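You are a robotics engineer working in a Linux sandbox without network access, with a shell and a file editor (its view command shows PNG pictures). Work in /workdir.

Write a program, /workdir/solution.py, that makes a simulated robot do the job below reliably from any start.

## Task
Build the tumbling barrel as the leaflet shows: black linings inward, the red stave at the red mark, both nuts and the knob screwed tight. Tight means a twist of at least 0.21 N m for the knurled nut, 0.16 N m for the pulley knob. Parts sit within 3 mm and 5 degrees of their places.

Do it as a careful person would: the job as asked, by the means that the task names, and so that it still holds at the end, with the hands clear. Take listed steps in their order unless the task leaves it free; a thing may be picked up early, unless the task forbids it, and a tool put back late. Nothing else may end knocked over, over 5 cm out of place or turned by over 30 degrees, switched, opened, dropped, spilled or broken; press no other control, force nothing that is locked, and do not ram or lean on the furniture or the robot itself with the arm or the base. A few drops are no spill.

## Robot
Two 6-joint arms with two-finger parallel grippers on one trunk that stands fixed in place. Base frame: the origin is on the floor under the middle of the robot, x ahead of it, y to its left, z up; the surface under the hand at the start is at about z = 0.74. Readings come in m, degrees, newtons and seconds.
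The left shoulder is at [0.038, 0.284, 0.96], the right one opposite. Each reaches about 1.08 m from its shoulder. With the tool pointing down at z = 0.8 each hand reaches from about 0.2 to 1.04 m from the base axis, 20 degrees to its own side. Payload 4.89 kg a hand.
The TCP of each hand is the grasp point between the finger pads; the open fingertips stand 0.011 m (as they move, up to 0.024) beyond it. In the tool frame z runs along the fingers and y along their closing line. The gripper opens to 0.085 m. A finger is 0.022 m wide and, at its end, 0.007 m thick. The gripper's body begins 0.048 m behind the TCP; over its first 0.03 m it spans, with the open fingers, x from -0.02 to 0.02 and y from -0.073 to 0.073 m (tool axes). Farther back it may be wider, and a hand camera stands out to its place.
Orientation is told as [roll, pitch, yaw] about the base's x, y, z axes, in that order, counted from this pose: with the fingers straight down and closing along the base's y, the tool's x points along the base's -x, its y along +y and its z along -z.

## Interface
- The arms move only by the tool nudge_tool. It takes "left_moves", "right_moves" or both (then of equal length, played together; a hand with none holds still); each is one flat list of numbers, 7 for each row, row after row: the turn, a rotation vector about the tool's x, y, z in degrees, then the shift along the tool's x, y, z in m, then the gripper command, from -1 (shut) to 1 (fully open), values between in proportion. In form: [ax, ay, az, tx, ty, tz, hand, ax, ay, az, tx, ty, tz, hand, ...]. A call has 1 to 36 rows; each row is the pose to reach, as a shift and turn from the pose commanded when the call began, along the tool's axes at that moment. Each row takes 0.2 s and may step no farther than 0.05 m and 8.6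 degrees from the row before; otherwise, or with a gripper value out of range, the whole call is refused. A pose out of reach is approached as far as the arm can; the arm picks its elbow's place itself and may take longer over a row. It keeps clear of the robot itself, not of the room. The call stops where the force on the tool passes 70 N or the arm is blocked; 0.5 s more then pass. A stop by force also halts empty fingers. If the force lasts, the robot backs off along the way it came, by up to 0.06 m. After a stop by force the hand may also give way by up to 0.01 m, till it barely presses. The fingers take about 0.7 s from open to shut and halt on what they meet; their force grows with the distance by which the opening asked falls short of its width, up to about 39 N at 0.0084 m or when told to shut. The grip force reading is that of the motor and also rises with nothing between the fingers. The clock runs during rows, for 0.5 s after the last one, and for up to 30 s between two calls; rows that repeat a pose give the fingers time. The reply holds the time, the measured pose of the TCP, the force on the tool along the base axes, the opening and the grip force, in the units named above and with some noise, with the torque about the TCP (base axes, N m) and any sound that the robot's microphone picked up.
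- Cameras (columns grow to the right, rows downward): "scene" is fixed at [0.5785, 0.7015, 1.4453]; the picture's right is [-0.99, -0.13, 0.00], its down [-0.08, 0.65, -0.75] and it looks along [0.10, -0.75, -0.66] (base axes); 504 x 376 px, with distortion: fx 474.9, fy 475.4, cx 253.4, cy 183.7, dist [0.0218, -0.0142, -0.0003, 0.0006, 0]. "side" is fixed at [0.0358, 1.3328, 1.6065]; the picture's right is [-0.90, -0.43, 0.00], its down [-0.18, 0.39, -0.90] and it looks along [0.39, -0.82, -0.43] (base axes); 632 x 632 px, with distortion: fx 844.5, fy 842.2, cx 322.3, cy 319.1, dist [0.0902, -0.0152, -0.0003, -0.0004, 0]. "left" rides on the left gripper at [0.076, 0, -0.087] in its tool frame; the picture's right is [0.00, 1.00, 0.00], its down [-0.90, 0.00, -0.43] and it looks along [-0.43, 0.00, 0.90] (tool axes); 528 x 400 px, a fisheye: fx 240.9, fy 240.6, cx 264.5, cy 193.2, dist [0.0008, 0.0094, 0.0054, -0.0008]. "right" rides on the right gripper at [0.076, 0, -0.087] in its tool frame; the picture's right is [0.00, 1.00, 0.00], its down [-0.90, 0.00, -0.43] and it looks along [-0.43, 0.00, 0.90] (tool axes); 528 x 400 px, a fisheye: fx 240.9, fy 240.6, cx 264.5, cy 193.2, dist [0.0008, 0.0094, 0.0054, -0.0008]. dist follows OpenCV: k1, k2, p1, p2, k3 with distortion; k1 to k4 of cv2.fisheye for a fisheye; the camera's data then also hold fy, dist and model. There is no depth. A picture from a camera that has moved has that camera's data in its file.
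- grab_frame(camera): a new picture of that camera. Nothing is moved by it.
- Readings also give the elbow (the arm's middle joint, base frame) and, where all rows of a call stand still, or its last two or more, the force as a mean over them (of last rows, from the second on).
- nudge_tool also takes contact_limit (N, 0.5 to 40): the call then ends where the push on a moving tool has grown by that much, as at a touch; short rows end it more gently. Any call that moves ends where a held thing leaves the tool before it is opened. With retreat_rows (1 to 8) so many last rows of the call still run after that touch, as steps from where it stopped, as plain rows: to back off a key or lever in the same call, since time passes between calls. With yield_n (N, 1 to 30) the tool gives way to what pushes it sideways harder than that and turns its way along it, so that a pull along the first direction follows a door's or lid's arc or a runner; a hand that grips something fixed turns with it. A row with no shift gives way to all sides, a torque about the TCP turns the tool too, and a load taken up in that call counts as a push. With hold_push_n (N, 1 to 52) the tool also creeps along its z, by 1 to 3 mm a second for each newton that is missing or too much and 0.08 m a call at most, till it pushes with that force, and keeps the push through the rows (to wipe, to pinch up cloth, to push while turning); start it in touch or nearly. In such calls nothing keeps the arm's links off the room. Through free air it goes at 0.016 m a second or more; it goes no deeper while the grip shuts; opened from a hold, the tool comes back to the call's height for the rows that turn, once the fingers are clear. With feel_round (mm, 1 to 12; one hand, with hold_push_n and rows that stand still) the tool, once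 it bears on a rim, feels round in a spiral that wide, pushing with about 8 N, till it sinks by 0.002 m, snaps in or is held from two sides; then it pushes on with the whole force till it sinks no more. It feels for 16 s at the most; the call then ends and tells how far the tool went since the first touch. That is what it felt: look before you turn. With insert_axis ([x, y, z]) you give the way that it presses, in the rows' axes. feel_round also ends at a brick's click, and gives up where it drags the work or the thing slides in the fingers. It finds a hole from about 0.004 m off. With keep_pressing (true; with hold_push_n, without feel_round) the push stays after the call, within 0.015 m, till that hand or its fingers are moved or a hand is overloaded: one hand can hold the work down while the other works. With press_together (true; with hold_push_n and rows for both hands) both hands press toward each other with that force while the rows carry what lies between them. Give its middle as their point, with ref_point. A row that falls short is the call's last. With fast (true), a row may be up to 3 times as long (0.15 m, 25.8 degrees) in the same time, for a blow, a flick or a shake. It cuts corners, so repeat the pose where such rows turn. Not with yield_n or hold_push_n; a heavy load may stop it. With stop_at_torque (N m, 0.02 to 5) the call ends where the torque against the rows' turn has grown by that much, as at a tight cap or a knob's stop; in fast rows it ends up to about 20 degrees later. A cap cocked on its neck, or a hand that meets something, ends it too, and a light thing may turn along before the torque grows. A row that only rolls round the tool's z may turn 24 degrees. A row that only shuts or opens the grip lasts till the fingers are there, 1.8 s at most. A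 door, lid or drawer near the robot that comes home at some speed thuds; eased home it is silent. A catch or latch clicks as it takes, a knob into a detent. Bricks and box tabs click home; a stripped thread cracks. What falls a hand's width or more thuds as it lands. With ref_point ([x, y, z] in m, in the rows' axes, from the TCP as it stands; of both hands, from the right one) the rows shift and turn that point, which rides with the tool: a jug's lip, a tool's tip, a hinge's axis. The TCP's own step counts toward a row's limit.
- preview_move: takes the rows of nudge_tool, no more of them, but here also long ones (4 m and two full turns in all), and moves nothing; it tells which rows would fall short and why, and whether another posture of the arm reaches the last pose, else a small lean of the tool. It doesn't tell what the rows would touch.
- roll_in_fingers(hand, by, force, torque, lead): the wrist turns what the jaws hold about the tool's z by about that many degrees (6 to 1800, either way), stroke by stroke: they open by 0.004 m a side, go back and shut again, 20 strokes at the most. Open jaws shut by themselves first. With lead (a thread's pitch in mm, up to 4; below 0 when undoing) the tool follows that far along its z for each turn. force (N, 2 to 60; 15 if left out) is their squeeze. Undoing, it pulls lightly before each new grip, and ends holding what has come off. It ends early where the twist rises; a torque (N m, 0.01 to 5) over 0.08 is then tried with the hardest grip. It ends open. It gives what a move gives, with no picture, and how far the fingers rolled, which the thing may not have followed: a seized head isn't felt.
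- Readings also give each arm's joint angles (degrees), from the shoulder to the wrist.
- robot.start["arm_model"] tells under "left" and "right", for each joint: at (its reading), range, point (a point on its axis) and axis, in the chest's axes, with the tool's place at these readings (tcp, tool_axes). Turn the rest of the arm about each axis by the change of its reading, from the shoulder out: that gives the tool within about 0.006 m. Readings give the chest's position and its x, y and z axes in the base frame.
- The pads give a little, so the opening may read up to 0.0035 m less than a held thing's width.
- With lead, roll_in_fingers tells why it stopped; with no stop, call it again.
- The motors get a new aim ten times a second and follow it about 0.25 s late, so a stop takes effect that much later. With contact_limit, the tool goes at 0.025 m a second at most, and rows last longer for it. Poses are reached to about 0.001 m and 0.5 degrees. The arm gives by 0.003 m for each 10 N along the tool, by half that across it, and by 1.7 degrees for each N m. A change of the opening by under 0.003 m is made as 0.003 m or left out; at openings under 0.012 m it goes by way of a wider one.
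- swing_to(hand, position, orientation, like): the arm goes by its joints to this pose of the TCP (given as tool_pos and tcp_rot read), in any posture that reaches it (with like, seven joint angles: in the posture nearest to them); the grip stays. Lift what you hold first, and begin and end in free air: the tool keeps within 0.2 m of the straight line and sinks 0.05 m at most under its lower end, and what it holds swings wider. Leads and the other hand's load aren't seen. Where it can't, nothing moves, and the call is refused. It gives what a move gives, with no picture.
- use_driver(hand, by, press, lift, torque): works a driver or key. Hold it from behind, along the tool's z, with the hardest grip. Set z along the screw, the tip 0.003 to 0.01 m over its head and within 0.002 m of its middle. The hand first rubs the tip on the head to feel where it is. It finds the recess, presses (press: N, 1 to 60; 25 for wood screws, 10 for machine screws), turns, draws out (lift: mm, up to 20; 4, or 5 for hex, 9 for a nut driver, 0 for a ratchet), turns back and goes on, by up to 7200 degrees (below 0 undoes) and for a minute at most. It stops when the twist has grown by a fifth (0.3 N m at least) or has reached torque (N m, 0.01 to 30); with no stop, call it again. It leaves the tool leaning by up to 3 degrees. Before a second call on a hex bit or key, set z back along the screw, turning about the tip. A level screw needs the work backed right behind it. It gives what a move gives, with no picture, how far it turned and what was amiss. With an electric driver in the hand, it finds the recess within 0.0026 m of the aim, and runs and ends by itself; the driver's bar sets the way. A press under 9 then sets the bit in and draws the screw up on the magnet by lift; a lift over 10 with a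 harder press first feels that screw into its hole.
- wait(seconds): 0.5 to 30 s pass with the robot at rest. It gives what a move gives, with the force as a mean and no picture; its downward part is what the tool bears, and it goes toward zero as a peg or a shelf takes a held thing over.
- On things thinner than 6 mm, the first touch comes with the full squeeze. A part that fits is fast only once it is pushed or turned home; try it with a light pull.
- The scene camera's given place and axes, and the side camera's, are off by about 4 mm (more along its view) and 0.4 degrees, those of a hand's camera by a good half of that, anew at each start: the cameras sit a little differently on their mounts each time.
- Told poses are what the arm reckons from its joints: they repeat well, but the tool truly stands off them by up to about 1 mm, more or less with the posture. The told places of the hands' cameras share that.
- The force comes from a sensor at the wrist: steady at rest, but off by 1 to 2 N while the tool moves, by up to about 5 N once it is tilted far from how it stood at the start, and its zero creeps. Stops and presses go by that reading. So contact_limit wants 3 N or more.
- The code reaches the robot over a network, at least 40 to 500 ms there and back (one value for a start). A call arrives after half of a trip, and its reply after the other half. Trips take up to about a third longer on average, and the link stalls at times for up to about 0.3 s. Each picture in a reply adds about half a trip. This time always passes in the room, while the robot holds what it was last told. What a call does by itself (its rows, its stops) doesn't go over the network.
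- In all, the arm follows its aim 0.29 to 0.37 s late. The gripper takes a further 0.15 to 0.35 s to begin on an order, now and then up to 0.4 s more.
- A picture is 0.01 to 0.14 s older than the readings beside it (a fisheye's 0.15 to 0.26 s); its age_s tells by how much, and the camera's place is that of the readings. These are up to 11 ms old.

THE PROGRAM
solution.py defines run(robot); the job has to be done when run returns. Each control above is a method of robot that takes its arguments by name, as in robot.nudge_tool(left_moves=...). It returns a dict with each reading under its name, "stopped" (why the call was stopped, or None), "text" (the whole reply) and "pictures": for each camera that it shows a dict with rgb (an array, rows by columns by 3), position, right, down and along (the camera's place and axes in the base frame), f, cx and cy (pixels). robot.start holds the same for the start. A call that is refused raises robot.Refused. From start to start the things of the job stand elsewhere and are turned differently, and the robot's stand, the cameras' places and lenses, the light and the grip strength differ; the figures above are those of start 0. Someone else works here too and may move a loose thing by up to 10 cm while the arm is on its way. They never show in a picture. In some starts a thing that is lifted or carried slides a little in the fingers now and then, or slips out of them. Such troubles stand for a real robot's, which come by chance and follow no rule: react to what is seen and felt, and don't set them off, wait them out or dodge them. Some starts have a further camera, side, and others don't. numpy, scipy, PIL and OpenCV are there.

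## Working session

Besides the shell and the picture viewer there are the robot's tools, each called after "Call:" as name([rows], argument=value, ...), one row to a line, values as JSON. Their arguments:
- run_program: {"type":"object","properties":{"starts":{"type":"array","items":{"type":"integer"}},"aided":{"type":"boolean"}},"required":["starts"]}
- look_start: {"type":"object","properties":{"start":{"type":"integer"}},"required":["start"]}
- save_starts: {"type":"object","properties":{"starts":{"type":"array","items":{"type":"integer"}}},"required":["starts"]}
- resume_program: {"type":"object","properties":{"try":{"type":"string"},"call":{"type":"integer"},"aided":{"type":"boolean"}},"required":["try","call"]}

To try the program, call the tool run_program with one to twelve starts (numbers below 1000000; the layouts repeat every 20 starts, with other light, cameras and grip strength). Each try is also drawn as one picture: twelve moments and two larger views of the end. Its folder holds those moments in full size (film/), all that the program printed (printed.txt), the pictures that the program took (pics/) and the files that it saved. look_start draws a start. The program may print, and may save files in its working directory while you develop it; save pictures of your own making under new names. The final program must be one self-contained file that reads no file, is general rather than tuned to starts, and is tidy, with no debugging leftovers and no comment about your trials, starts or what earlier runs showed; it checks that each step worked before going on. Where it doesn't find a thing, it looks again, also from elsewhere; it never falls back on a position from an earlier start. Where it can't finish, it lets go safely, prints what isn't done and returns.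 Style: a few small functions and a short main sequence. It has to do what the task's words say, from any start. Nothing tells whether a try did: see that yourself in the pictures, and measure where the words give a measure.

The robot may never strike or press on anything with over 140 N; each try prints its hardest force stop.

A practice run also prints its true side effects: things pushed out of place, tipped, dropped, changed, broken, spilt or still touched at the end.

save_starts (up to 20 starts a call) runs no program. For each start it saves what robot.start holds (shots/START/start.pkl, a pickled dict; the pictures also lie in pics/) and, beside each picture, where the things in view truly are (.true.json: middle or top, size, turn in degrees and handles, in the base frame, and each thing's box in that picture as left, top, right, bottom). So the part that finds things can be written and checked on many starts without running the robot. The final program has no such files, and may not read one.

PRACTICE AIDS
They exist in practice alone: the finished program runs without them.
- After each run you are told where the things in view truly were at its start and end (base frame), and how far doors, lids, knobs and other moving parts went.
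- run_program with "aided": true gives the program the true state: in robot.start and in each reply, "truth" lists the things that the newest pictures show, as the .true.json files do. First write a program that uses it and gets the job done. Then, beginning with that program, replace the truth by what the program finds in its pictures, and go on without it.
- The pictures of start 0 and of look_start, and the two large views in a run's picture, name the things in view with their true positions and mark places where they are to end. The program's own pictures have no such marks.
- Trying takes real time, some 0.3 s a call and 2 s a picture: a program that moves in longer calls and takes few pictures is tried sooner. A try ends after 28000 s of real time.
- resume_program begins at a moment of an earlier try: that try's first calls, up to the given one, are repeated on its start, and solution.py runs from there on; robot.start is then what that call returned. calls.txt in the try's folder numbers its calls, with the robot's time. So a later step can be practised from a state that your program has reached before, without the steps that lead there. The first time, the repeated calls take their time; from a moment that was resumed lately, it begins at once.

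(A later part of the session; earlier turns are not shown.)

Call:
run_program(starts=[1,2,4,5,6,7,8,11,13,14], aided=true)

```text
start 1: the program ran to its end; ended at 69 s after 50 calls; force stops 0; side effects: none; picture: runs/009_start1/film.png
truly, at the start (base frame, m): barrel foot middle [0.775, -0.012, 0.824], turned 13.0 degrees; barrel stave middle [0.699, 0.302, 0.806], turned 75.0 degrees; barrel stave middle [0.747, 0.289, 0.806], turned 75.0 degrees; barrel stave middle [0.796, 0.276, 0.806], turned 75.0 degrees; barrel stave middle [0.844, 0.262, 0.806], turned 75.0 degrees; red hatch stave middle [0.678, 0.225, 0.806], turned 75.0 degrees; barrel stave middle [0.726, 0.212, 0.806], turned 75.0 degrees; barrel stave middle [0.774, 0.198, 0.806], turned 75.0 degrees; barrel stave middle [0.823, 0.185, 0.806], turned 75.0 degrees; lifter bar middle [0.75, 0.355, 0.8], turned -105.0 degrees; lifter bar middle [0.827, 0.334, 0.8], turned -105.0 degrees; barrel top plate middle [0.84, -0.261, 0.776], turned -93.0 degrees; nylon spacer middle [0.582, -0.089, 0.744], turned 71.0 degrees; nylon spacer middle [0.593, 0.078, 0.744], turned 22.0 degrees; belt pulley middle [0.625, -0.447, 0.748], turned 70.0 degrees; knurled nut middle [0.623, -0.264, 0.746], turned -84.0 degrees
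truly, at the end (base frame, m): barrel foot middle [0.775, -0.012, 0.824], turned 13.0 degrees; barrel stave middle [0.699, 0.302, 0.806], turned 75.0 degrees; barrel stave middle [0.747, 0.289, 0.806], turned 75.0 degrees; barrel stave middle [0.796, 0.276, 0.806], turned 75.0 degrees; barrel stave middle [0.844, 0.262, 0.806], turned 75.0 degrees; red hatch stave middle [0.678, 0.225, 0.806], turned 75.0 degrees; barrel stave middle [0.726, 0.212, 0.806], turned 75.0 degrees; barrel stave middle [0.774, 0.198, 0.806], turned 75.0 degrees; barrel stave middle [0.823, 0.185, 0.806], turned 75.0 degrees; lifter bar middle [0.75, 0.355, 0.8], turned -105.0 degrees; lifter bar middle [0.827, 0.334, 0.8], turned -105.0 degrees; barrel top plate middle [0.84, -0.261, 0.776], turned -93.0 degrees; nylon spacer middle [0.582, -0.089, 0.744], turned 71.0 degrees; nylon spacer middle [0.593, 0.078, 0.744], turned 22.0 degrees; belt pulley middle [0.625, -0.447, 0.748], turned 70.0 degrees; knurled nut middle [0.623, -0.264, 0.746], turned -84.0 degrees

start 2: the program ran to its end; ended at 68 s after 50 calls; force stops 0; side effects: none; picture: runs/009_start2/film.png
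truly, at the start (base frame, m): barrel foot middle [0.585, -0.131, 0.824], turned -86.0 degrees; barrel stave middle [0.491, 0.197, 0.806], turned 73.0 degrees; barrel stave middle [0.539, 0.183, 0.806], turned 73.0 degrees; barrel stave middle [0.586, 0.168, 0.806], turned 73.0 degrees; barrel stave middle [0.634, 0.153, 0.806], turned 73.0 degrees; red hatch stave middle [0.467, 0.121, 0.806], turned 73.0 degrees; barrel stave middle [0.515, 0.106, 0.806], turned 73.0 degrees; barrel stave middle [0.563, 0.091, 0.806], turned 73.0 degrees; barrel stave middle [0.611, 0.077, 0.806], turned 73.0 degrees; lifter bar middle [0.544, 0.249, 0.8], turned -107.0 degrees; lifter bar middle [0.62, 0.226, 0.8], turned -107.0 degrees; barrel top plate middle [0.605, -0.362, 0.776], turned -87.0 degrees; nylon spacer middle [0.44, -0.192, 0.744], turned 139.0 degrees; nylon spacer middle [0.437, -0.081, 0.744], turned 179.0 degrees; belt pulley middle [0.853, -0.394, 0.748], turned 163.0 degrees; knurled nut middle [0.461, -0.302, 0.746], turned 81.0 degrees
truly, at the end (base frame, m): barrel foot middle [0.585, -0.131, 0.824], turned -86.0 degrees; barrel stave middle [0.491, 0.197, 0.806], turned 73.0 degrees; barrel stave middle [0.539, 0.183, 0.806], turned 73.0 degrees; barrel stave middle [0.586, 0.168, 0.806], turned 73.0 degrees; barrel stave middle [0.634, 0.153, 0.806], turned 73.0 degrees; red hatch stave middle [0.467, 0.121, 0.806], turned 73.0 degrees; barrel stave middle [0.515, 0.106, 0.806], turned 73.0 degrees; barrel stave middle [0.563, 0.091, 0.806], turned 73.0 degrees; barrel stave middle [0.611, 0.077, 0.806], turned 73.0 degrees; lifter bar middle [0.544, 0.249, 0.8], turned -107.0 degrees; lifter bar middle [0.62, 0.226, 0.8], turned -107.0 degrees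; barrel top plate middle [0.605, -0.362, 0.776], turned -87.0 degrees; nylon spacer middle [0.44, -0.192, 0.744], turned 139.0 degrees; nylon spacer middle [0.437, -0.081, 0.744], turned 179.0 degrees; belt pulley middle [0.853, -0.394, 0.748], turned 163.0 degrees; knurled nut middle [0.461, -0.302, 0.746], turned 81.0 degrees

start 4: the program ran to its end; ended at 87 s after 50 calls; force stops 0; side effects: none; picture: runs/009_start4/film.png
truly, at the start (base frame, m): barrel foot middle [0.845, -0.003, 0.824], turned -104.0 degrees; barrel stave middle [0.688, 0.3, 0.806], turned 75.0 degrees; barrel stave middle [0.737, 0.287, 0.806], turned 75.0 degrees; barrel stave middle [0.785, 0.274, 0.806], turned 75.0 degrees; barrel stave middle [0.833, 0.262, 0.806], turned 75.0 degrees; red hatch stave middle [0.668, 0.223, 0.806], turned 75.0 degrees; barrel stave middle [0.716, 0.21, 0.806], turned 75.0 degrees; barrel stave middle [0.765, 0.197, 0.806], turned 75.0 degrees; barrel stave middle [0.813, 0.184, 0.806], turned 75.0 degrees; lifter bar middle [0.739, 0.354, 0.8], turned -105.0 degrees; lifter bar middle [0.816, 0.333, 0.8], turned -105.0 degrees; barrel top plate middle [0.868, -0.259, 0.776], turned 7.0 degrees; nylon spacer middle [0.706, -0.389, 0.744], turned 106.0 degrees; nylon spacer middle [0.674, -0.061, 0.744], turned 175.0 degrees; belt pulley middle [0.803, -0.472, 0.748], turned -50.0 degrees; knurled nut middle [0.683, -0.183, 0.746], turned 96.0 degrees
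truly, at the end (base frame, m): barrel foot middle [0.845, -0.003, 0.824], turned -104.0 degrees; barrel stave middle [0.688, 0.3, 0.806], turned 75.0 degrees; barrel stave middle [0.737, 0.287, 0.806], turned 75.0 degrees; barrel stave middle [0.785, 0.274, 0.806], turned 75.0 degrees; barrel stave middle [0.833, 0.262, 0.806], turned 75.0 degrees; red hatch stave middle [0.668, 0.223, 0.806], turned 75.0 degrees; barrel stave middle [0.716, 0.21, 0.806], turned 75.0 degrees; barrel stave middle [0.765, 0.197, 0.806], turned 75.0 degrees; barrel stave middle [0.813, 0.184, 0.806], turned 75.0 degrees; lifter bar middle [0.739, 0.354, 0.8], turned -105.0 degrees; lifter bar middle [0.816, 0.333, 0.8], turned -105.0 degrees; barrel top plate middle [0.868, -0.259, 0.776], turned 7.0 degrees; nylon spacer middle [0.706, -0.389, 0.744], turned 106.0 degrees; nylon spacer middle [0.674, -0.061, 0.744], turned 175.0 degrees; belt pulley middle [0.803, -0.472, 0.748], turned -50.0 degrees; knurled nut middle [0.683, -0.183, 0.746], turned 96.0 degrees

start 5: the program ran to its end; ended at 71 s after 50 calls; force stops 0; side effects: none; picture: runs/009_start5/film.png
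truly, at the start (base frame, m): barrel foot middle [0.607, 0.003, 0.824], turned -93.0 degrees; barrel stave middle [0.563, 0.249, 0.806], turned 113.0 degrees; barrel stave middle [0.609, 0.269, 0.806], turned 113.0 degrees; barrel stave middle [0.655, 0.289, 0.806], turned 113.0 degrees; barrel stave middle [0.701, 0.308, 0.806], turned 113.0 degrees; red hatch stave middle [0.595, 0.176, 0.806], turned 113.0 degrees; barrel stave middle [0.641, 0.195, 0.806], turned 113.0 degrees; barrel stave middle [0.687, 0.215, 0.806], turned 113.0 degrees; barrel stave middle [0.733, 0.235, 0.806], turned 113.0 degrees; lifter bar middle [0.57, 0.323, 0.8], turned -67.0 degrees; lifter bar middle [0.643, 0.354, 0.8], turned -67.0 degrees; barrel top plate middle [0.669, -0.254, 0.776], turned -110.0 degrees; nylon spacer middle [0.768, 0.085, 0.744], turned -141.0 degrees; nylon spacer middle [0.407, 0.027, 0.744], turned -179.0 degrees; belt pulley middle [0.559, -0.456, 0.748], turned 29.0 degrees; knurled nut middle [0.462, -0.158, 0.746], turned -72.0 degrees
truly, at the end (base frame, m): barrel foot middle [0.607, 0.003, 0.824], turned -93.0 degrees; barrel stave middle [0.563, 0.249, 0.806], turned 113.0 degrees; barrel stave middle [0.609, 0.269, 0.806], turned 113.0 degrees; barrel stave middle [0.655, 0.289, 0.806], turned 113.0 degrees; barrel stave middle [0.701, 0.308, 0.806], turned 113.0 degrees; red hatch stave middle [0.595, 0.176, 0.806], turned 113.0 degrees; barrel stave middle [0.641, 0.195, 0.806], turned 113.0 degrees; barrel stave middle [0.687, 0.215, 0.806], turned 113.0 degrees; barrel stave middle [0.733, 0.235, 0.806], turned 113.0 degrees; lifter bar middle [0.57, 0.323, 0.8], turned -67.0 degrees; lifter bar middle [0.643, 0.354, 0.8], turned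 -67.0 degrees; barrel top plate middle [0.669, -0.254, 0.776], turned -110.0 degrees; nylon spacer middle [0.768, 0.085, 0.744], turned -141.0 degrees; nylon spacer middle [0.407, 0.027, 0.744], turned -179.0 degrees; belt pulley middle [0.559, -0.456, 0.748], turned 29.0 degrees; knurled nut middle [0.462, -0.158, 0.746], turned -72.0 degrees

start 6: the program ran to its end; ended at 72 s after 50 calls; force stops 0; side effects: none; picture: runs/009_start6/film.png
truly, at the start (base frame, m): barrel foot middle [0.709, -0.002, 0.824], turned 80.0 degrees; barrel stave middle [0.628, 0.302, 0.806], turned 75.0 degrees; barrel stave middle [0.677, 0.289, 0.806], turned 75.0 degrees; barrel stave middle [0.725, 0.276, 0.806], turned 75.0 degrees; barrel stave middle [0.774, 0.264, 0.806], turned 75.0 degrees; red hatch stave middle [0.608, 0.224, 0.806], turned 75.0 degrees; barrel stave middle [0.657, 0.212, 0.806], turned 75.0 degrees; barrel stave middle [0.705, 0.199, 0.806], turned 75.0 degrees; barrel stave middle [0.753, 0.186, 0.806], turned 75.0 degrees; lifter bar middle [0.679, 0.356, 0.8], turned -105.0 degrees; lifter bar middle [0.756, 0.335, 0.8], turned -105.0 degrees; barrel top plate middle [0.727, -0.248, 0.776], turned -87.0 degrees; nylon spacer middle [0.526, 0.182, 0.744], turned -13.0 degrees; nylon spacer middle [0.543, -0.07, 0.744], turned 156.0 degrees; belt pulley middle [0.796, -0.495, 0.748], turned -101.0 degrees; knurled nut middle [0.577, -0.347, 0.746], turned -91.0 degrees
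truly, at the end (base frame, m): barrel foot middle [0.709, -0.002, 0.824], turned 80.0 degrees; barrel stave middle [0.628, 0.302, 0.806], turned 75.0 degrees; barrel stave middle [0.677, 0.289, 0.806], turned 75.0 degrees; barrel stave middle [0.725, 0.276, 0.806], turned 75.0 degrees; barrel stave middle [0.774, 0.264, 0.806], turned 75.0 degrees; red hatch stave middle [0.608, 0.224, 0.806], turned 75.0 degrees; barrel stave middle [0.657, 0.212, 0.806], turned 75.0 degrees; barrel stave middle [0.705, 0.199, 0.806], turned 75.0 degrees; barrel stave middle [0.753, 0.186, 0.806], turned 75.0 degrees; lifter bar middle [0.679, 0.356, 0.8], turned -105.0 degrees; lifter bar middle [0.756, 0.335, 0.8], turned -105.0 degrees; barrel top plate middle [0.727, -0.248, 0.776], turned -87.0 degrees; nylon spacer middle [0.526, 0.182, 0.744], turned -13.0 degrees; nylon spacer middle [0.543, -0.07, 0.744], turned 156.0 degrees; belt pulley middle [0.796, -0.495, 0.748], turned -101.0 degrees; knurled nut middle [0.577, -0.347, 0.746], turned -91.0 degrees

start 7: the program ran to its end; ended at 75 s after 50 calls; force stops 0; side effects: none; picture: runs/009_start7/film.png
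truly, at the start (base frame, m): barrel foot middle [0.86, -0.002, 0.824], turned -100.0 degrees; barrel stave middle [0.709, 0.33, 0.806], turned 59.0 degrees; barrel stave middle [0.752, 0.305, 0.806], turned 59.0 degrees; barrel stave middle [0.795, 0.279, 0.806], turned 59.0 degrees; barrel stave middle [0.838, 0.253, 0.806], turned 59.0 degrees; red hatch stave middle [0.668, 0.262, 0.806], turned 59.0 degrees; barrel stave middle [0.711, 0.236, 0.806], turned 59.0 degrees; barrel stave middle [0.754, 0.21, 0.806], turned 59.0 degrees; barrel stave middle [0.796, 0.184, 0.806], turned 59.0 degrees; lifter bar middle [0.773, 0.368, 0.8], turned -121.0 degrees; lifter bar middle [0.841, 0.327, 0.8], turned -121.0 degrees; barrel top plate middle [0.85, -0.255, 0.776], turned -90.0 degrees; nylon spacer middle [0.634, -0.217, 0.744], turned 30.0 degrees; nylon spacer middle [0.691, -0.176, 0.744], turned 157.0 degrees; belt pulley middle [0.907, -0.531, 0.748], turned -167.0 degrees; knurled nut middle [0.678, -0.093, 0.746], turned -6.0 degrees
truly, at the end (base frame, m): barrel foot middle [0.86, -0.002, 0.824], turned -100.0 degrees; barrel stave middle [0.709, 0.33, 0.806], turned 59.0 degrees; barrel stave middle [0.752, 0.305, 0.806], turned 59.0 degrees; barrel stave middle [0.795, 0.279, 0.806], turned 59.0 degrees; barrel stave middle [0.838, 0.253, 0.806], turned 59.0 degrees; red hatch stave middle [0.668, 0.262, 0.806], turned 59.0 degrees; barrel stave middle [0.711, 0.236, 0.806], turned 59.0 degrees; barrel stave middle [0.754, 0.21, 0.806], turned 59.0 degrees; barrel stave middle [0.796, 0.184, 0.806], turned 59.0 degrees; lifter bar middle [0.773, 0.368, 0.8], turned -121.0 degrees; lifter bar middle [0.841, 0.327, 0.8], turned -121.0 degrees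; barrel top plate middle [0.85, -0.255, 0.776], turned -90.0 degrees; nylon spacer middle [0.634, -0.217, 0.744], turned 30.0 degrees; nylon spacer middle [0.691, -0.176, 0.744], turned 157.0 degrees; belt pulley middle [0.907, -0.531, 0.748], turned -167.0 degrees; knurled nut middle [0.678, -0.093, 0.746], turned -6.0 degrees

start 8: the program ran to its end; ended at 72 s after 50 calls; force stops 0; side effects: none; picture: runs/009_start8/film.png
truly, at the start (base frame, m): barrel foot middle [0.779, -0.106, 0.824], turned -86.0 degrees; barrel stave middle [0.743, 0.187, 0.806], turned 71.0 degrees; barrel stave middle [0.79, 0.171, 0.806], turned 71.0 degrees; barrel stave middle [0.838, 0.154, 0.806], turned 71.0 degrees; barrel stave middle [0.885, 0.138, 0.806], turned 71.0 degrees; red hatch stave middle [0.717, 0.111, 0.806], turned 71.0 degrees; barrel stave middle [0.764, 0.095, 0.806], turned 71.0 degrees; barrel stave middle [0.812, 0.079, 0.806], turned 71.0 degrees; barrel stave middle [0.859, 0.062, 0.806], turned 71.0 degrees; lifter bar middle [0.797, 0.237, 0.8], turned -109.0 degrees; lifter bar middle [0.873, 0.211, 0.8], turned -109.0 degrees; barrel top plate middle [0.822, -0.334, 0.776], turned -92.0 degrees; nylon spacer middle [0.613, 0.074, 0.744], turned -21.0 degrees; nylon spacer middle [0.556, -0.188, 0.744], turned 106.0 degrees; belt pulley middle [0.679, -0.528, 0.748], turned -140.0 degrees; knurled nut middle [0.607, -0.366, 0.746], turned 126.0 degrees
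truly, at the end (base frame, m): barrel foot middle [0.779, -0.106, 0.824], turned -86.0 degrees; barrel stave middle [0.743, 0.187, 0.806], turned 71.0 degrees; barrel stave middle [0.79, 0.171, 0.806], turned 71.0 degrees; barrel stave middle [0.838, 0.154, 0.806], turned 71.0 degrees; barrel stave middle [0.885, 0.138, 0.806], turned 71.0 degrees; red hatch stave middle [0.717, 0.111, 0.806], turned 71.0 degrees; barrel stave middle [0.764, 0.095, 0.806], turned 71.0 degrees; barrel stave middle [0.812, 0.079, 0.806], turned 71.0 degrees; barrel stave middle [0.859, 0.062, 0.806], turned 71.0 degrees; lifter bar middle [0.797, 0.237, 0.8], turned -109.0 degrees; lifter bar middle [0.873, 0.211, 0.8], turned -109.0 degrees; barrel top plate middle [0.822, -0.334, 0.776], turned -92.0 degrees; nylon spacer middle [0.613, 0.074, 0.744], turned -21.0 degrees; nylon spacer middle [0.556, -0.188, 0.744], turned 106.0 degrees; belt pulley middle [0.679, -0.528, 0.748], turned -140.0 degrees; knurled nut middle [0.607, -0.366, 0.746], turned 126.0 degrees

start 11: the program ran to its end; ended at 66 s after 50 calls; force stops 0; side effects: none; picture: runs/009_start11/film.png
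truly, at the start (base frame, m): barrel foot middle [0.616, 0.016, 0.824], turned -88.0 degrees; barrel stave middle [0.533, 0.294, 0.806], turned 82.0 degrees; barrel stave middle [0.583, 0.287, 0.806], turned 82.0 degrees; barrel stave middle [0.632, 0.28, 0.806], turned 82.0 degrees; barrel stave middle [0.682, 0.273, 0.806], turned 82.0 degrees; red hatch stave middle [0.522, 0.214, 0.806], turned 82.0 degrees; barrel stave middle [0.572, 0.207, 0.806], turned 82.0 degrees; barrel stave middle [0.621, 0.2, 0.806], turned 82.0 degrees; barrel stave middle [0.671, 0.193, 0.806], turned 82.0 degrees; lifter bar middle [0.577, 0.353, 0.8], turned -98.0 degrees; lifter bar middle [0.656, 0.342, 0.8], turned -98.0 degrees; barrel top plate middle [0.677, -0.25, 0.776], turned 77.0 degrees; nylon spacer middle [0.47, 0.092, 0.744], turned 33.0 degrees; nylon spacer middle [0.481, -0.18, 0.744], turned -82.0 degrees; belt pulley middle [0.501, -0.433, 0.748], turned -118.0 degrees; knurled nut middle [0.464, -0.251, 0.746], turned -58.0 degrees
truly, at the end (base frame, m): barrel foot middle [0.616, 0.016, 0.824], turned -88.0 degrees; barrel stave middle [0.533, 0.294, 0.806], turned 82.0 degrees; barrel stave middle [0.583, 0.287, 0.806], turned 82.0 degrees; barrel stave middle [0.632, 0.28, 0.806], turned 82.0 degrees; barrel stave middle [0.682, 0.273, 0.806], turned 82.0 degrees; red hatch stave middle [0.522, 0.214, 0.806], turned 82.0 degrees; barrel stave middle [0.572, 0.207, 0.806], turned 82.0 degrees; barrel stave middle [0.621, 0.2, 0.806], turned 82.0 degrees; barrel stave middle [0.671, 0.193, 0.806], turned 82.0 degrees; lifter bar middle [0.577, 0.353, 0.8], turned -98.0 degrees; lifter bar middle [0.656, 0.342, 0.8], turned -98.0 degrees; barrel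 top plate middle [0.677, -0.25, 0.776], turned 77.0 degrees; nylon spacer middle [0.47, 0.092, 0.744], turned 33.0 degrees; nylon spacer middle [0.481, -0.18, 0.744], turned -82.0 degrees; belt pulley middle [0.501, -0.433, 0.748], turned -118.0 degrees; knurled nut middle [0.464, -0.251, 0.746], turned -58.0 degrees

start 13: the program ran to its end; ended at 87 s after 50 calls; force stops 0; side effects: none; picture: runs/009_start13/film.png
truly, at the start (base frame, m): barrel foot middle [0.607, -0.064, 0.824], turned -77.0 degrees; barrel stave middle [0.499, 0.209, 0.806], turned 113.0 degrees; barrel stave middle [0.545, 0.229, 0.806], turned 113.0 degrees; barrel stave middle [0.591, 0.249, 0.806], turned 113.0 degrees; barrel stave middle [0.637, 0.269, 0.806], turned 113.0 degrees; red hatch stave middle [0.531, 0.136, 0.806], turned 113.0 degrees; barrel stave middle [0.577, 0.156, 0.806], turned 113.0 degrees; barrel stave middle [0.623, 0.175, 0.806], turned 113.0 degrees; barrel stave middle [0.669, 0.195, 0.806], turned 113.0 degrees; lifter bar middle [0.506, 0.283, 0.8], turned -67.0 degrees; lifter bar middle [0.579, 0.315, 0.8], turned -67.0 degrees; barrel top plate middle [0.653, -0.308, 0.776], turned -92.0 degrees; nylon spacer middle [0.435, -0.08, 0.744], turned -30.0 degrees; nylon spacer middle [0.452, -0.283, 0.744], turned -93.0 degrees; belt pulley middle [0.634, -0.502, 0.748], turned 151.0 degrees; knurled nut middle [0.499, -0.279, 0.746], turned 117.0 degrees
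truly, at the end (base frame, m): barrel foot middle [0.607, -0.064, 0.824], turned -77.0 degrees; barrel stave middle [0.499, 0.209, 0.806], turned 113.0 degrees; barrel stave middle [0.545, 0.229, 0.806], turned 113.0 degrees; barrel stave middle [0.591, 0.249, 0.806], turned 113.0 degrees; barrel stave middle [0.637, 0.269, 0.806], turned 113.0 degrees; red hatch stave middle [0.531, 0.136, 0.806], turned 113.0 degrees; barrel stave middle [0.577, 0.156, 0.806], turned 113.0 degrees; barrel stave middle [0.623, 0.175, 0.806], turned 113.0 degrees; barrel stave middle [0.669, 0.195, 0.806], turned 113.0 degrees; lifter bar middle [0.506, 0.283, 0.8], turned -67.0 degrees; lifter bar middle [0.579, 0.315, 0.8], turned -67.0 degrees; barrel top plate middle [0.653, -0.308, 0.776], turned -92.0 degrees; nylon spacer middle [0.435, -0.08, 0.744], turned -30.0 degrees; nylon spacer middle [0.452, -0.283, 0.744], turned -93.0 degrees; belt pulley middle [0.634, -0.502, 0.748], turned 151.0 degrees; knurled nut middle [0.499, -0.279, 0.746], turned 117.0 degrees

start 14: the program ran to its end; ended at 69 s after 50 calls; force stops 0; side effects: none; picture: runs/009_start14/film.png
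truly, at the start (base frame, m): barrel foot middle [0.796, -0.078, 0.824], turned -93.0 degrees; barrel stave middle [0.752, 0.233, 0.806], turned 91.0 degrees; barrel stave middle [0.802, 0.234, 0.806], turned 91.0 degrees; barrel stave middle [0.852, 0.236, 0.806], turned 91.0 degrees; barrel stave middle [0.902, 0.237, 0.806], turned 91.0 degrees; red hatch stave middle [0.755, 0.153, 0.806], turned 91.0 degrees; barrel stave middle [0.805, 0.154, 0.806], turned 91.0 degrees; barrel stave middle [0.854, 0.156, 0.806], turned 91.0 degrees; barrel stave middle [0.904, 0.157, 0.806], turned 91.0 degrees; lifter bar middle [0.786, 0.299, 0.8], turned -89.0 degrees; lifter bar middle [0.866, 0.301, 0.8], turned -89.0 degrees; barrel top plate middle [0.835, -0.317, 0.776], turned -7.0 degrees; nylon spacer middle [0.687, -0.224, 0.744], turned 72.0 degrees; nylon spacer middle [0.598, -0.068, 0.744], turned -76.0 degrees; belt pulley middle [0.616, -0.536, 0.748], turned 4.0 degrees; knurled nut middle [0.643, -0.31, 0.746], turned 146.0 degrees
truly, at the end (base frame, m): barrel foot middle [0.796, -0.078, 0.824], turned -93.0 degrees; barrel stave middle [0.752, 0.233, 0.806], turned 91.0 degrees; barrel stave middle [0.802, 0.234, 0.806], turned 91.0 degrees; barrel stave middle [0.852, 0.236, 0.806], turned 91.0 degrees; barrel stave middle [0.902, 0.237, 0.806], turned 91.0 degrees; red hatch stave middle [0.755, 0.153, 0.806], turned 91.0 degrees; barrel stave middle [0.805, 0.154, 0.806], turned 91.0 degrees; barrel stave middle [0.854, 0.156, 0.806], turned 91.0 degrees; barrel stave middle [0.904, 0.157, 0.806], turned 91.0 degrees; lifter bar middle [0.786, 0.299, 0.8], turned -89.0 degrees; lifter bar middle [0.866, 0.301, 0.8], turned -89.0 degrees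; barrel top plate middle [0.835, -0.317, 0.776], turned -7.0 degrees; nylon spacer middle [0.687, -0.224, 0.744], turned 72.0 degrees; nylon spacer middle [0.598, -0.068, 0.744], turned -76.0 degrees; belt pulley middle [0.616, -0.536, 0.748], turned 4.0 degrees; knurled nut middle [0.643, -0.31, 0.746], turned 146.0 degrees
```

```bash
cd /workdir && ls && cat dev/p1_core.py
```

```text
cal0.pkl
dev
f1.py
f2.py
f3.py
f4.py
fitdev.py
geo.py
mont.py
off.py
pics
runs
shots
solution.py
start0
truth.py
v
"""Builds the tumbling barrel: lifter bars, staves, top plate, spacers, nuts, pulley and knob.

Lengths are in metres and angles in degrees. A tool pose is [x, y, z, lean_x, lean_y, yaw]:
the tool points down, is turned by yaw and is then leant about the base's x and y.
"""
import cv2
import numpy as np
from scipy import ndimage
from scipy.optimize import least_squares
from scipy.spatial.transform import Rotation

TABLE = 0.74
TOOL_DOWN = np.diag([-1.0, 1.0, -1.0])
CAMERA_PLACE = np.array([0.076, 0.0, -0.087])
CAMERA_AXES = np.array([[0, -0.9032, -0.4293], [1, 0, 0], [0, -0.4293, 0.9032]])
UP = np.array([0, 0, 1.0, 0, 0, 0])


class Trouble(Exception):
    """A step did not work."""


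# ---------------------------------------------------------------- geometry

def turn(vector):
    return Rotation.from_rotvec(vector, degrees=True).as_matrix()


def wrap(angle, period=360):
    return (angle + period / 2) % period - period / 2


def heading(angle):
    return np.array([np.cos(np.radians(angle)), np.sin(np.radians(angle))])


def bearing(vector):
    return np.degrees(np.arctan2(vector[1], vector[0]))


def pose_at(xy, z, yaw=0.0, lean=(0.0, 0.0)):
    return np.array([xy[0], xy[1], z, lean[0], lean[1], yaw], float)


def spin(pose):
    """The rotation of a thing that stands at this pose."""
    return turn([pose[3], pose[4], 0]) @ turn([0, 0, pose[5]])


def tool_axes(pose):
    return spin(pose) @ TOOL_DOWN


def pose_of(position, rotation, near_yaw=0.0):
    """The pose with this place and spin."""
    lean = np.cross([0, 0, 1], rotation[:, 2])
    lean *= np.degrees(np.arctan2(np.linalg.norm(lean), rotation[2, 2])) / (np.linalg.norm(lean) + 1e-12)
    yaw = bearing((turn(lean).T @ rotation)[:, 0])
    return np.array([*position, lean[0], lean[1], near_yaw + wrap(yaw - near_yaw)])


def to_world(pose, points):
    return np.asarray(points) @ spin(pose).T + pose[:3]


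# ---------------------------------------------------------------- arms

class Arm:
    """One arm with its gripper and camera."""

    def __init__(self, robot, side):
        self.robot, self.side = robot, side
        self.base = np.add(robot.start["arm_model"][side]["point"][0], robot.start["chest position"])
        self.inward = 1 if side == "right" else -1
        self.opening = 0.085
        self.camera_error, self.tint = np.zeros(6), None
        self.pose = np.zeros(6)
        self.note(robot.start)

    def note(self, reply):
        self.reply = reply
        rotation = Rotation.from_euler("xyz", reply[self.side + "_tcp_rot"], degrees=True).as_matrix()
        joints = reply[self.side + "_joint angles"]
        self.pose = pose_of(reply[self.side + "_tool_pos"], rotation, self.inward * (joints[0] - joints[6]))
        self.force = np.array(reply[self.side + "_ft_force"])
        self.torque = np.array(reply[self.side + "_torque"])
        self.width = reply[self.side + "_grip_width"]
        return reply

    def links(self, pose):
        """Elbow and the three wrist joints at a pose, and the wrist's roll; None if it is out of reach."""
        along = tool_axes(pose)[:, 2]
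        hand = pose[:3] - 0.242 * along
        out = hand - self.base
        swing = bearing(out) - self.inward * np.degrees(np.arcsin(min(1, 0.134 / np.hypot(*out[:2]))))
        ahead, left = np.append(heading(swing), 0), np.append(heading(swing + 90), 0)
        link = np.cross(along, left)
        middle = hand - 0.1 * link / np.linalg.norm(link)
        wrist = middle - 0.127 * self.inward * left
        span = np.array([(wrist - self.base) @ ahead, wrist[2] - self.base[2]])
        reach = np.linalg.norm(span)
        if not 0.2 < reach < 0.811 or abs(pose[5] - swing) > 168:
            return None
        rise = bearing(span) + np.degrees(np.arccos((0.425 ** 2 + reach ** 2 - 0.392 ** 2) / (0.85 * reach)))
        elbow = self.base + 0.425 * (heading(rise)[0] * ahead + heading(rise)[1] * UP[:3])
        return np.array([elbow, wrist, middle, hand])

    def within_reach(self, pose):
        """The pose, drawn toward the arm's base as far as is needed to reach it."""
        for _ in range(60):
            if self.links(pose) is not None:
                break
            pose = pose - pose_at(0.004 * heading(bearing(pose[:3] - self.base)), 0)
        return pose

    def play(self, poses, **options):
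        """One call with a row for each pose."""
        axes, grip = tool_axes(self.pose), 2 * self.opening / 0.085 - 1
        rows = [[*Rotation.from_matrix(axes.T @ tool_axes(p)).as_rotvec(degrees=True),
                 *(axes.T @ (p[:3] - self.pose[:3])), grip] for p in poses]
        return self.note(self.robot.nudge_tool(**{self.side + "_moves": np.ravel(rows).tolist()}, **options))

    def rows_to(self, *poses, step=0.04):
        rows, last = [], self.pose
        for pose in poses:
            change = pose - last
            count = int(np.ceil(max(np.linalg.norm(change[:3]) / step, np.linalg.norm(change[3:]) / 8, 1e-6)))
            rows += [last + change * (i + 1) / count for i in range(count)]
            last = pose
        return rows

    def go(self, *poses, step=0.04):
        """Moves through free air by way of these poses."""
        if any(self.links(p) is None for p in poses):
            raise Trouble(f"the {self.side} arm cannot reach {np.round(poses[-1], 3)}")
        rows = self.rows_to(*poses, step=step)
        for part in np.array_split(rows, int(np.ceil(len(rows) / 34))):
            reply = self.play(part)
            if reply["stopped"]:
                raise Trouble(reply["stopped"])

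    def grip(self, opening):
        self.opening = float(np.clip(opening, 0, 0.085))
        self.shift([0, 0, 0])
        return self.width

    def shift(self, *shifts, **options):
        """Rows of shifts in base axes that keep the commanded orientation."""
        return self.play([self.pose + np.append(s, [0, 0, 0]) for s in shifts], **options)

    def rest(self, seconds=0.5):
        return self.note(self.robot.wait(seconds=seconds))
```

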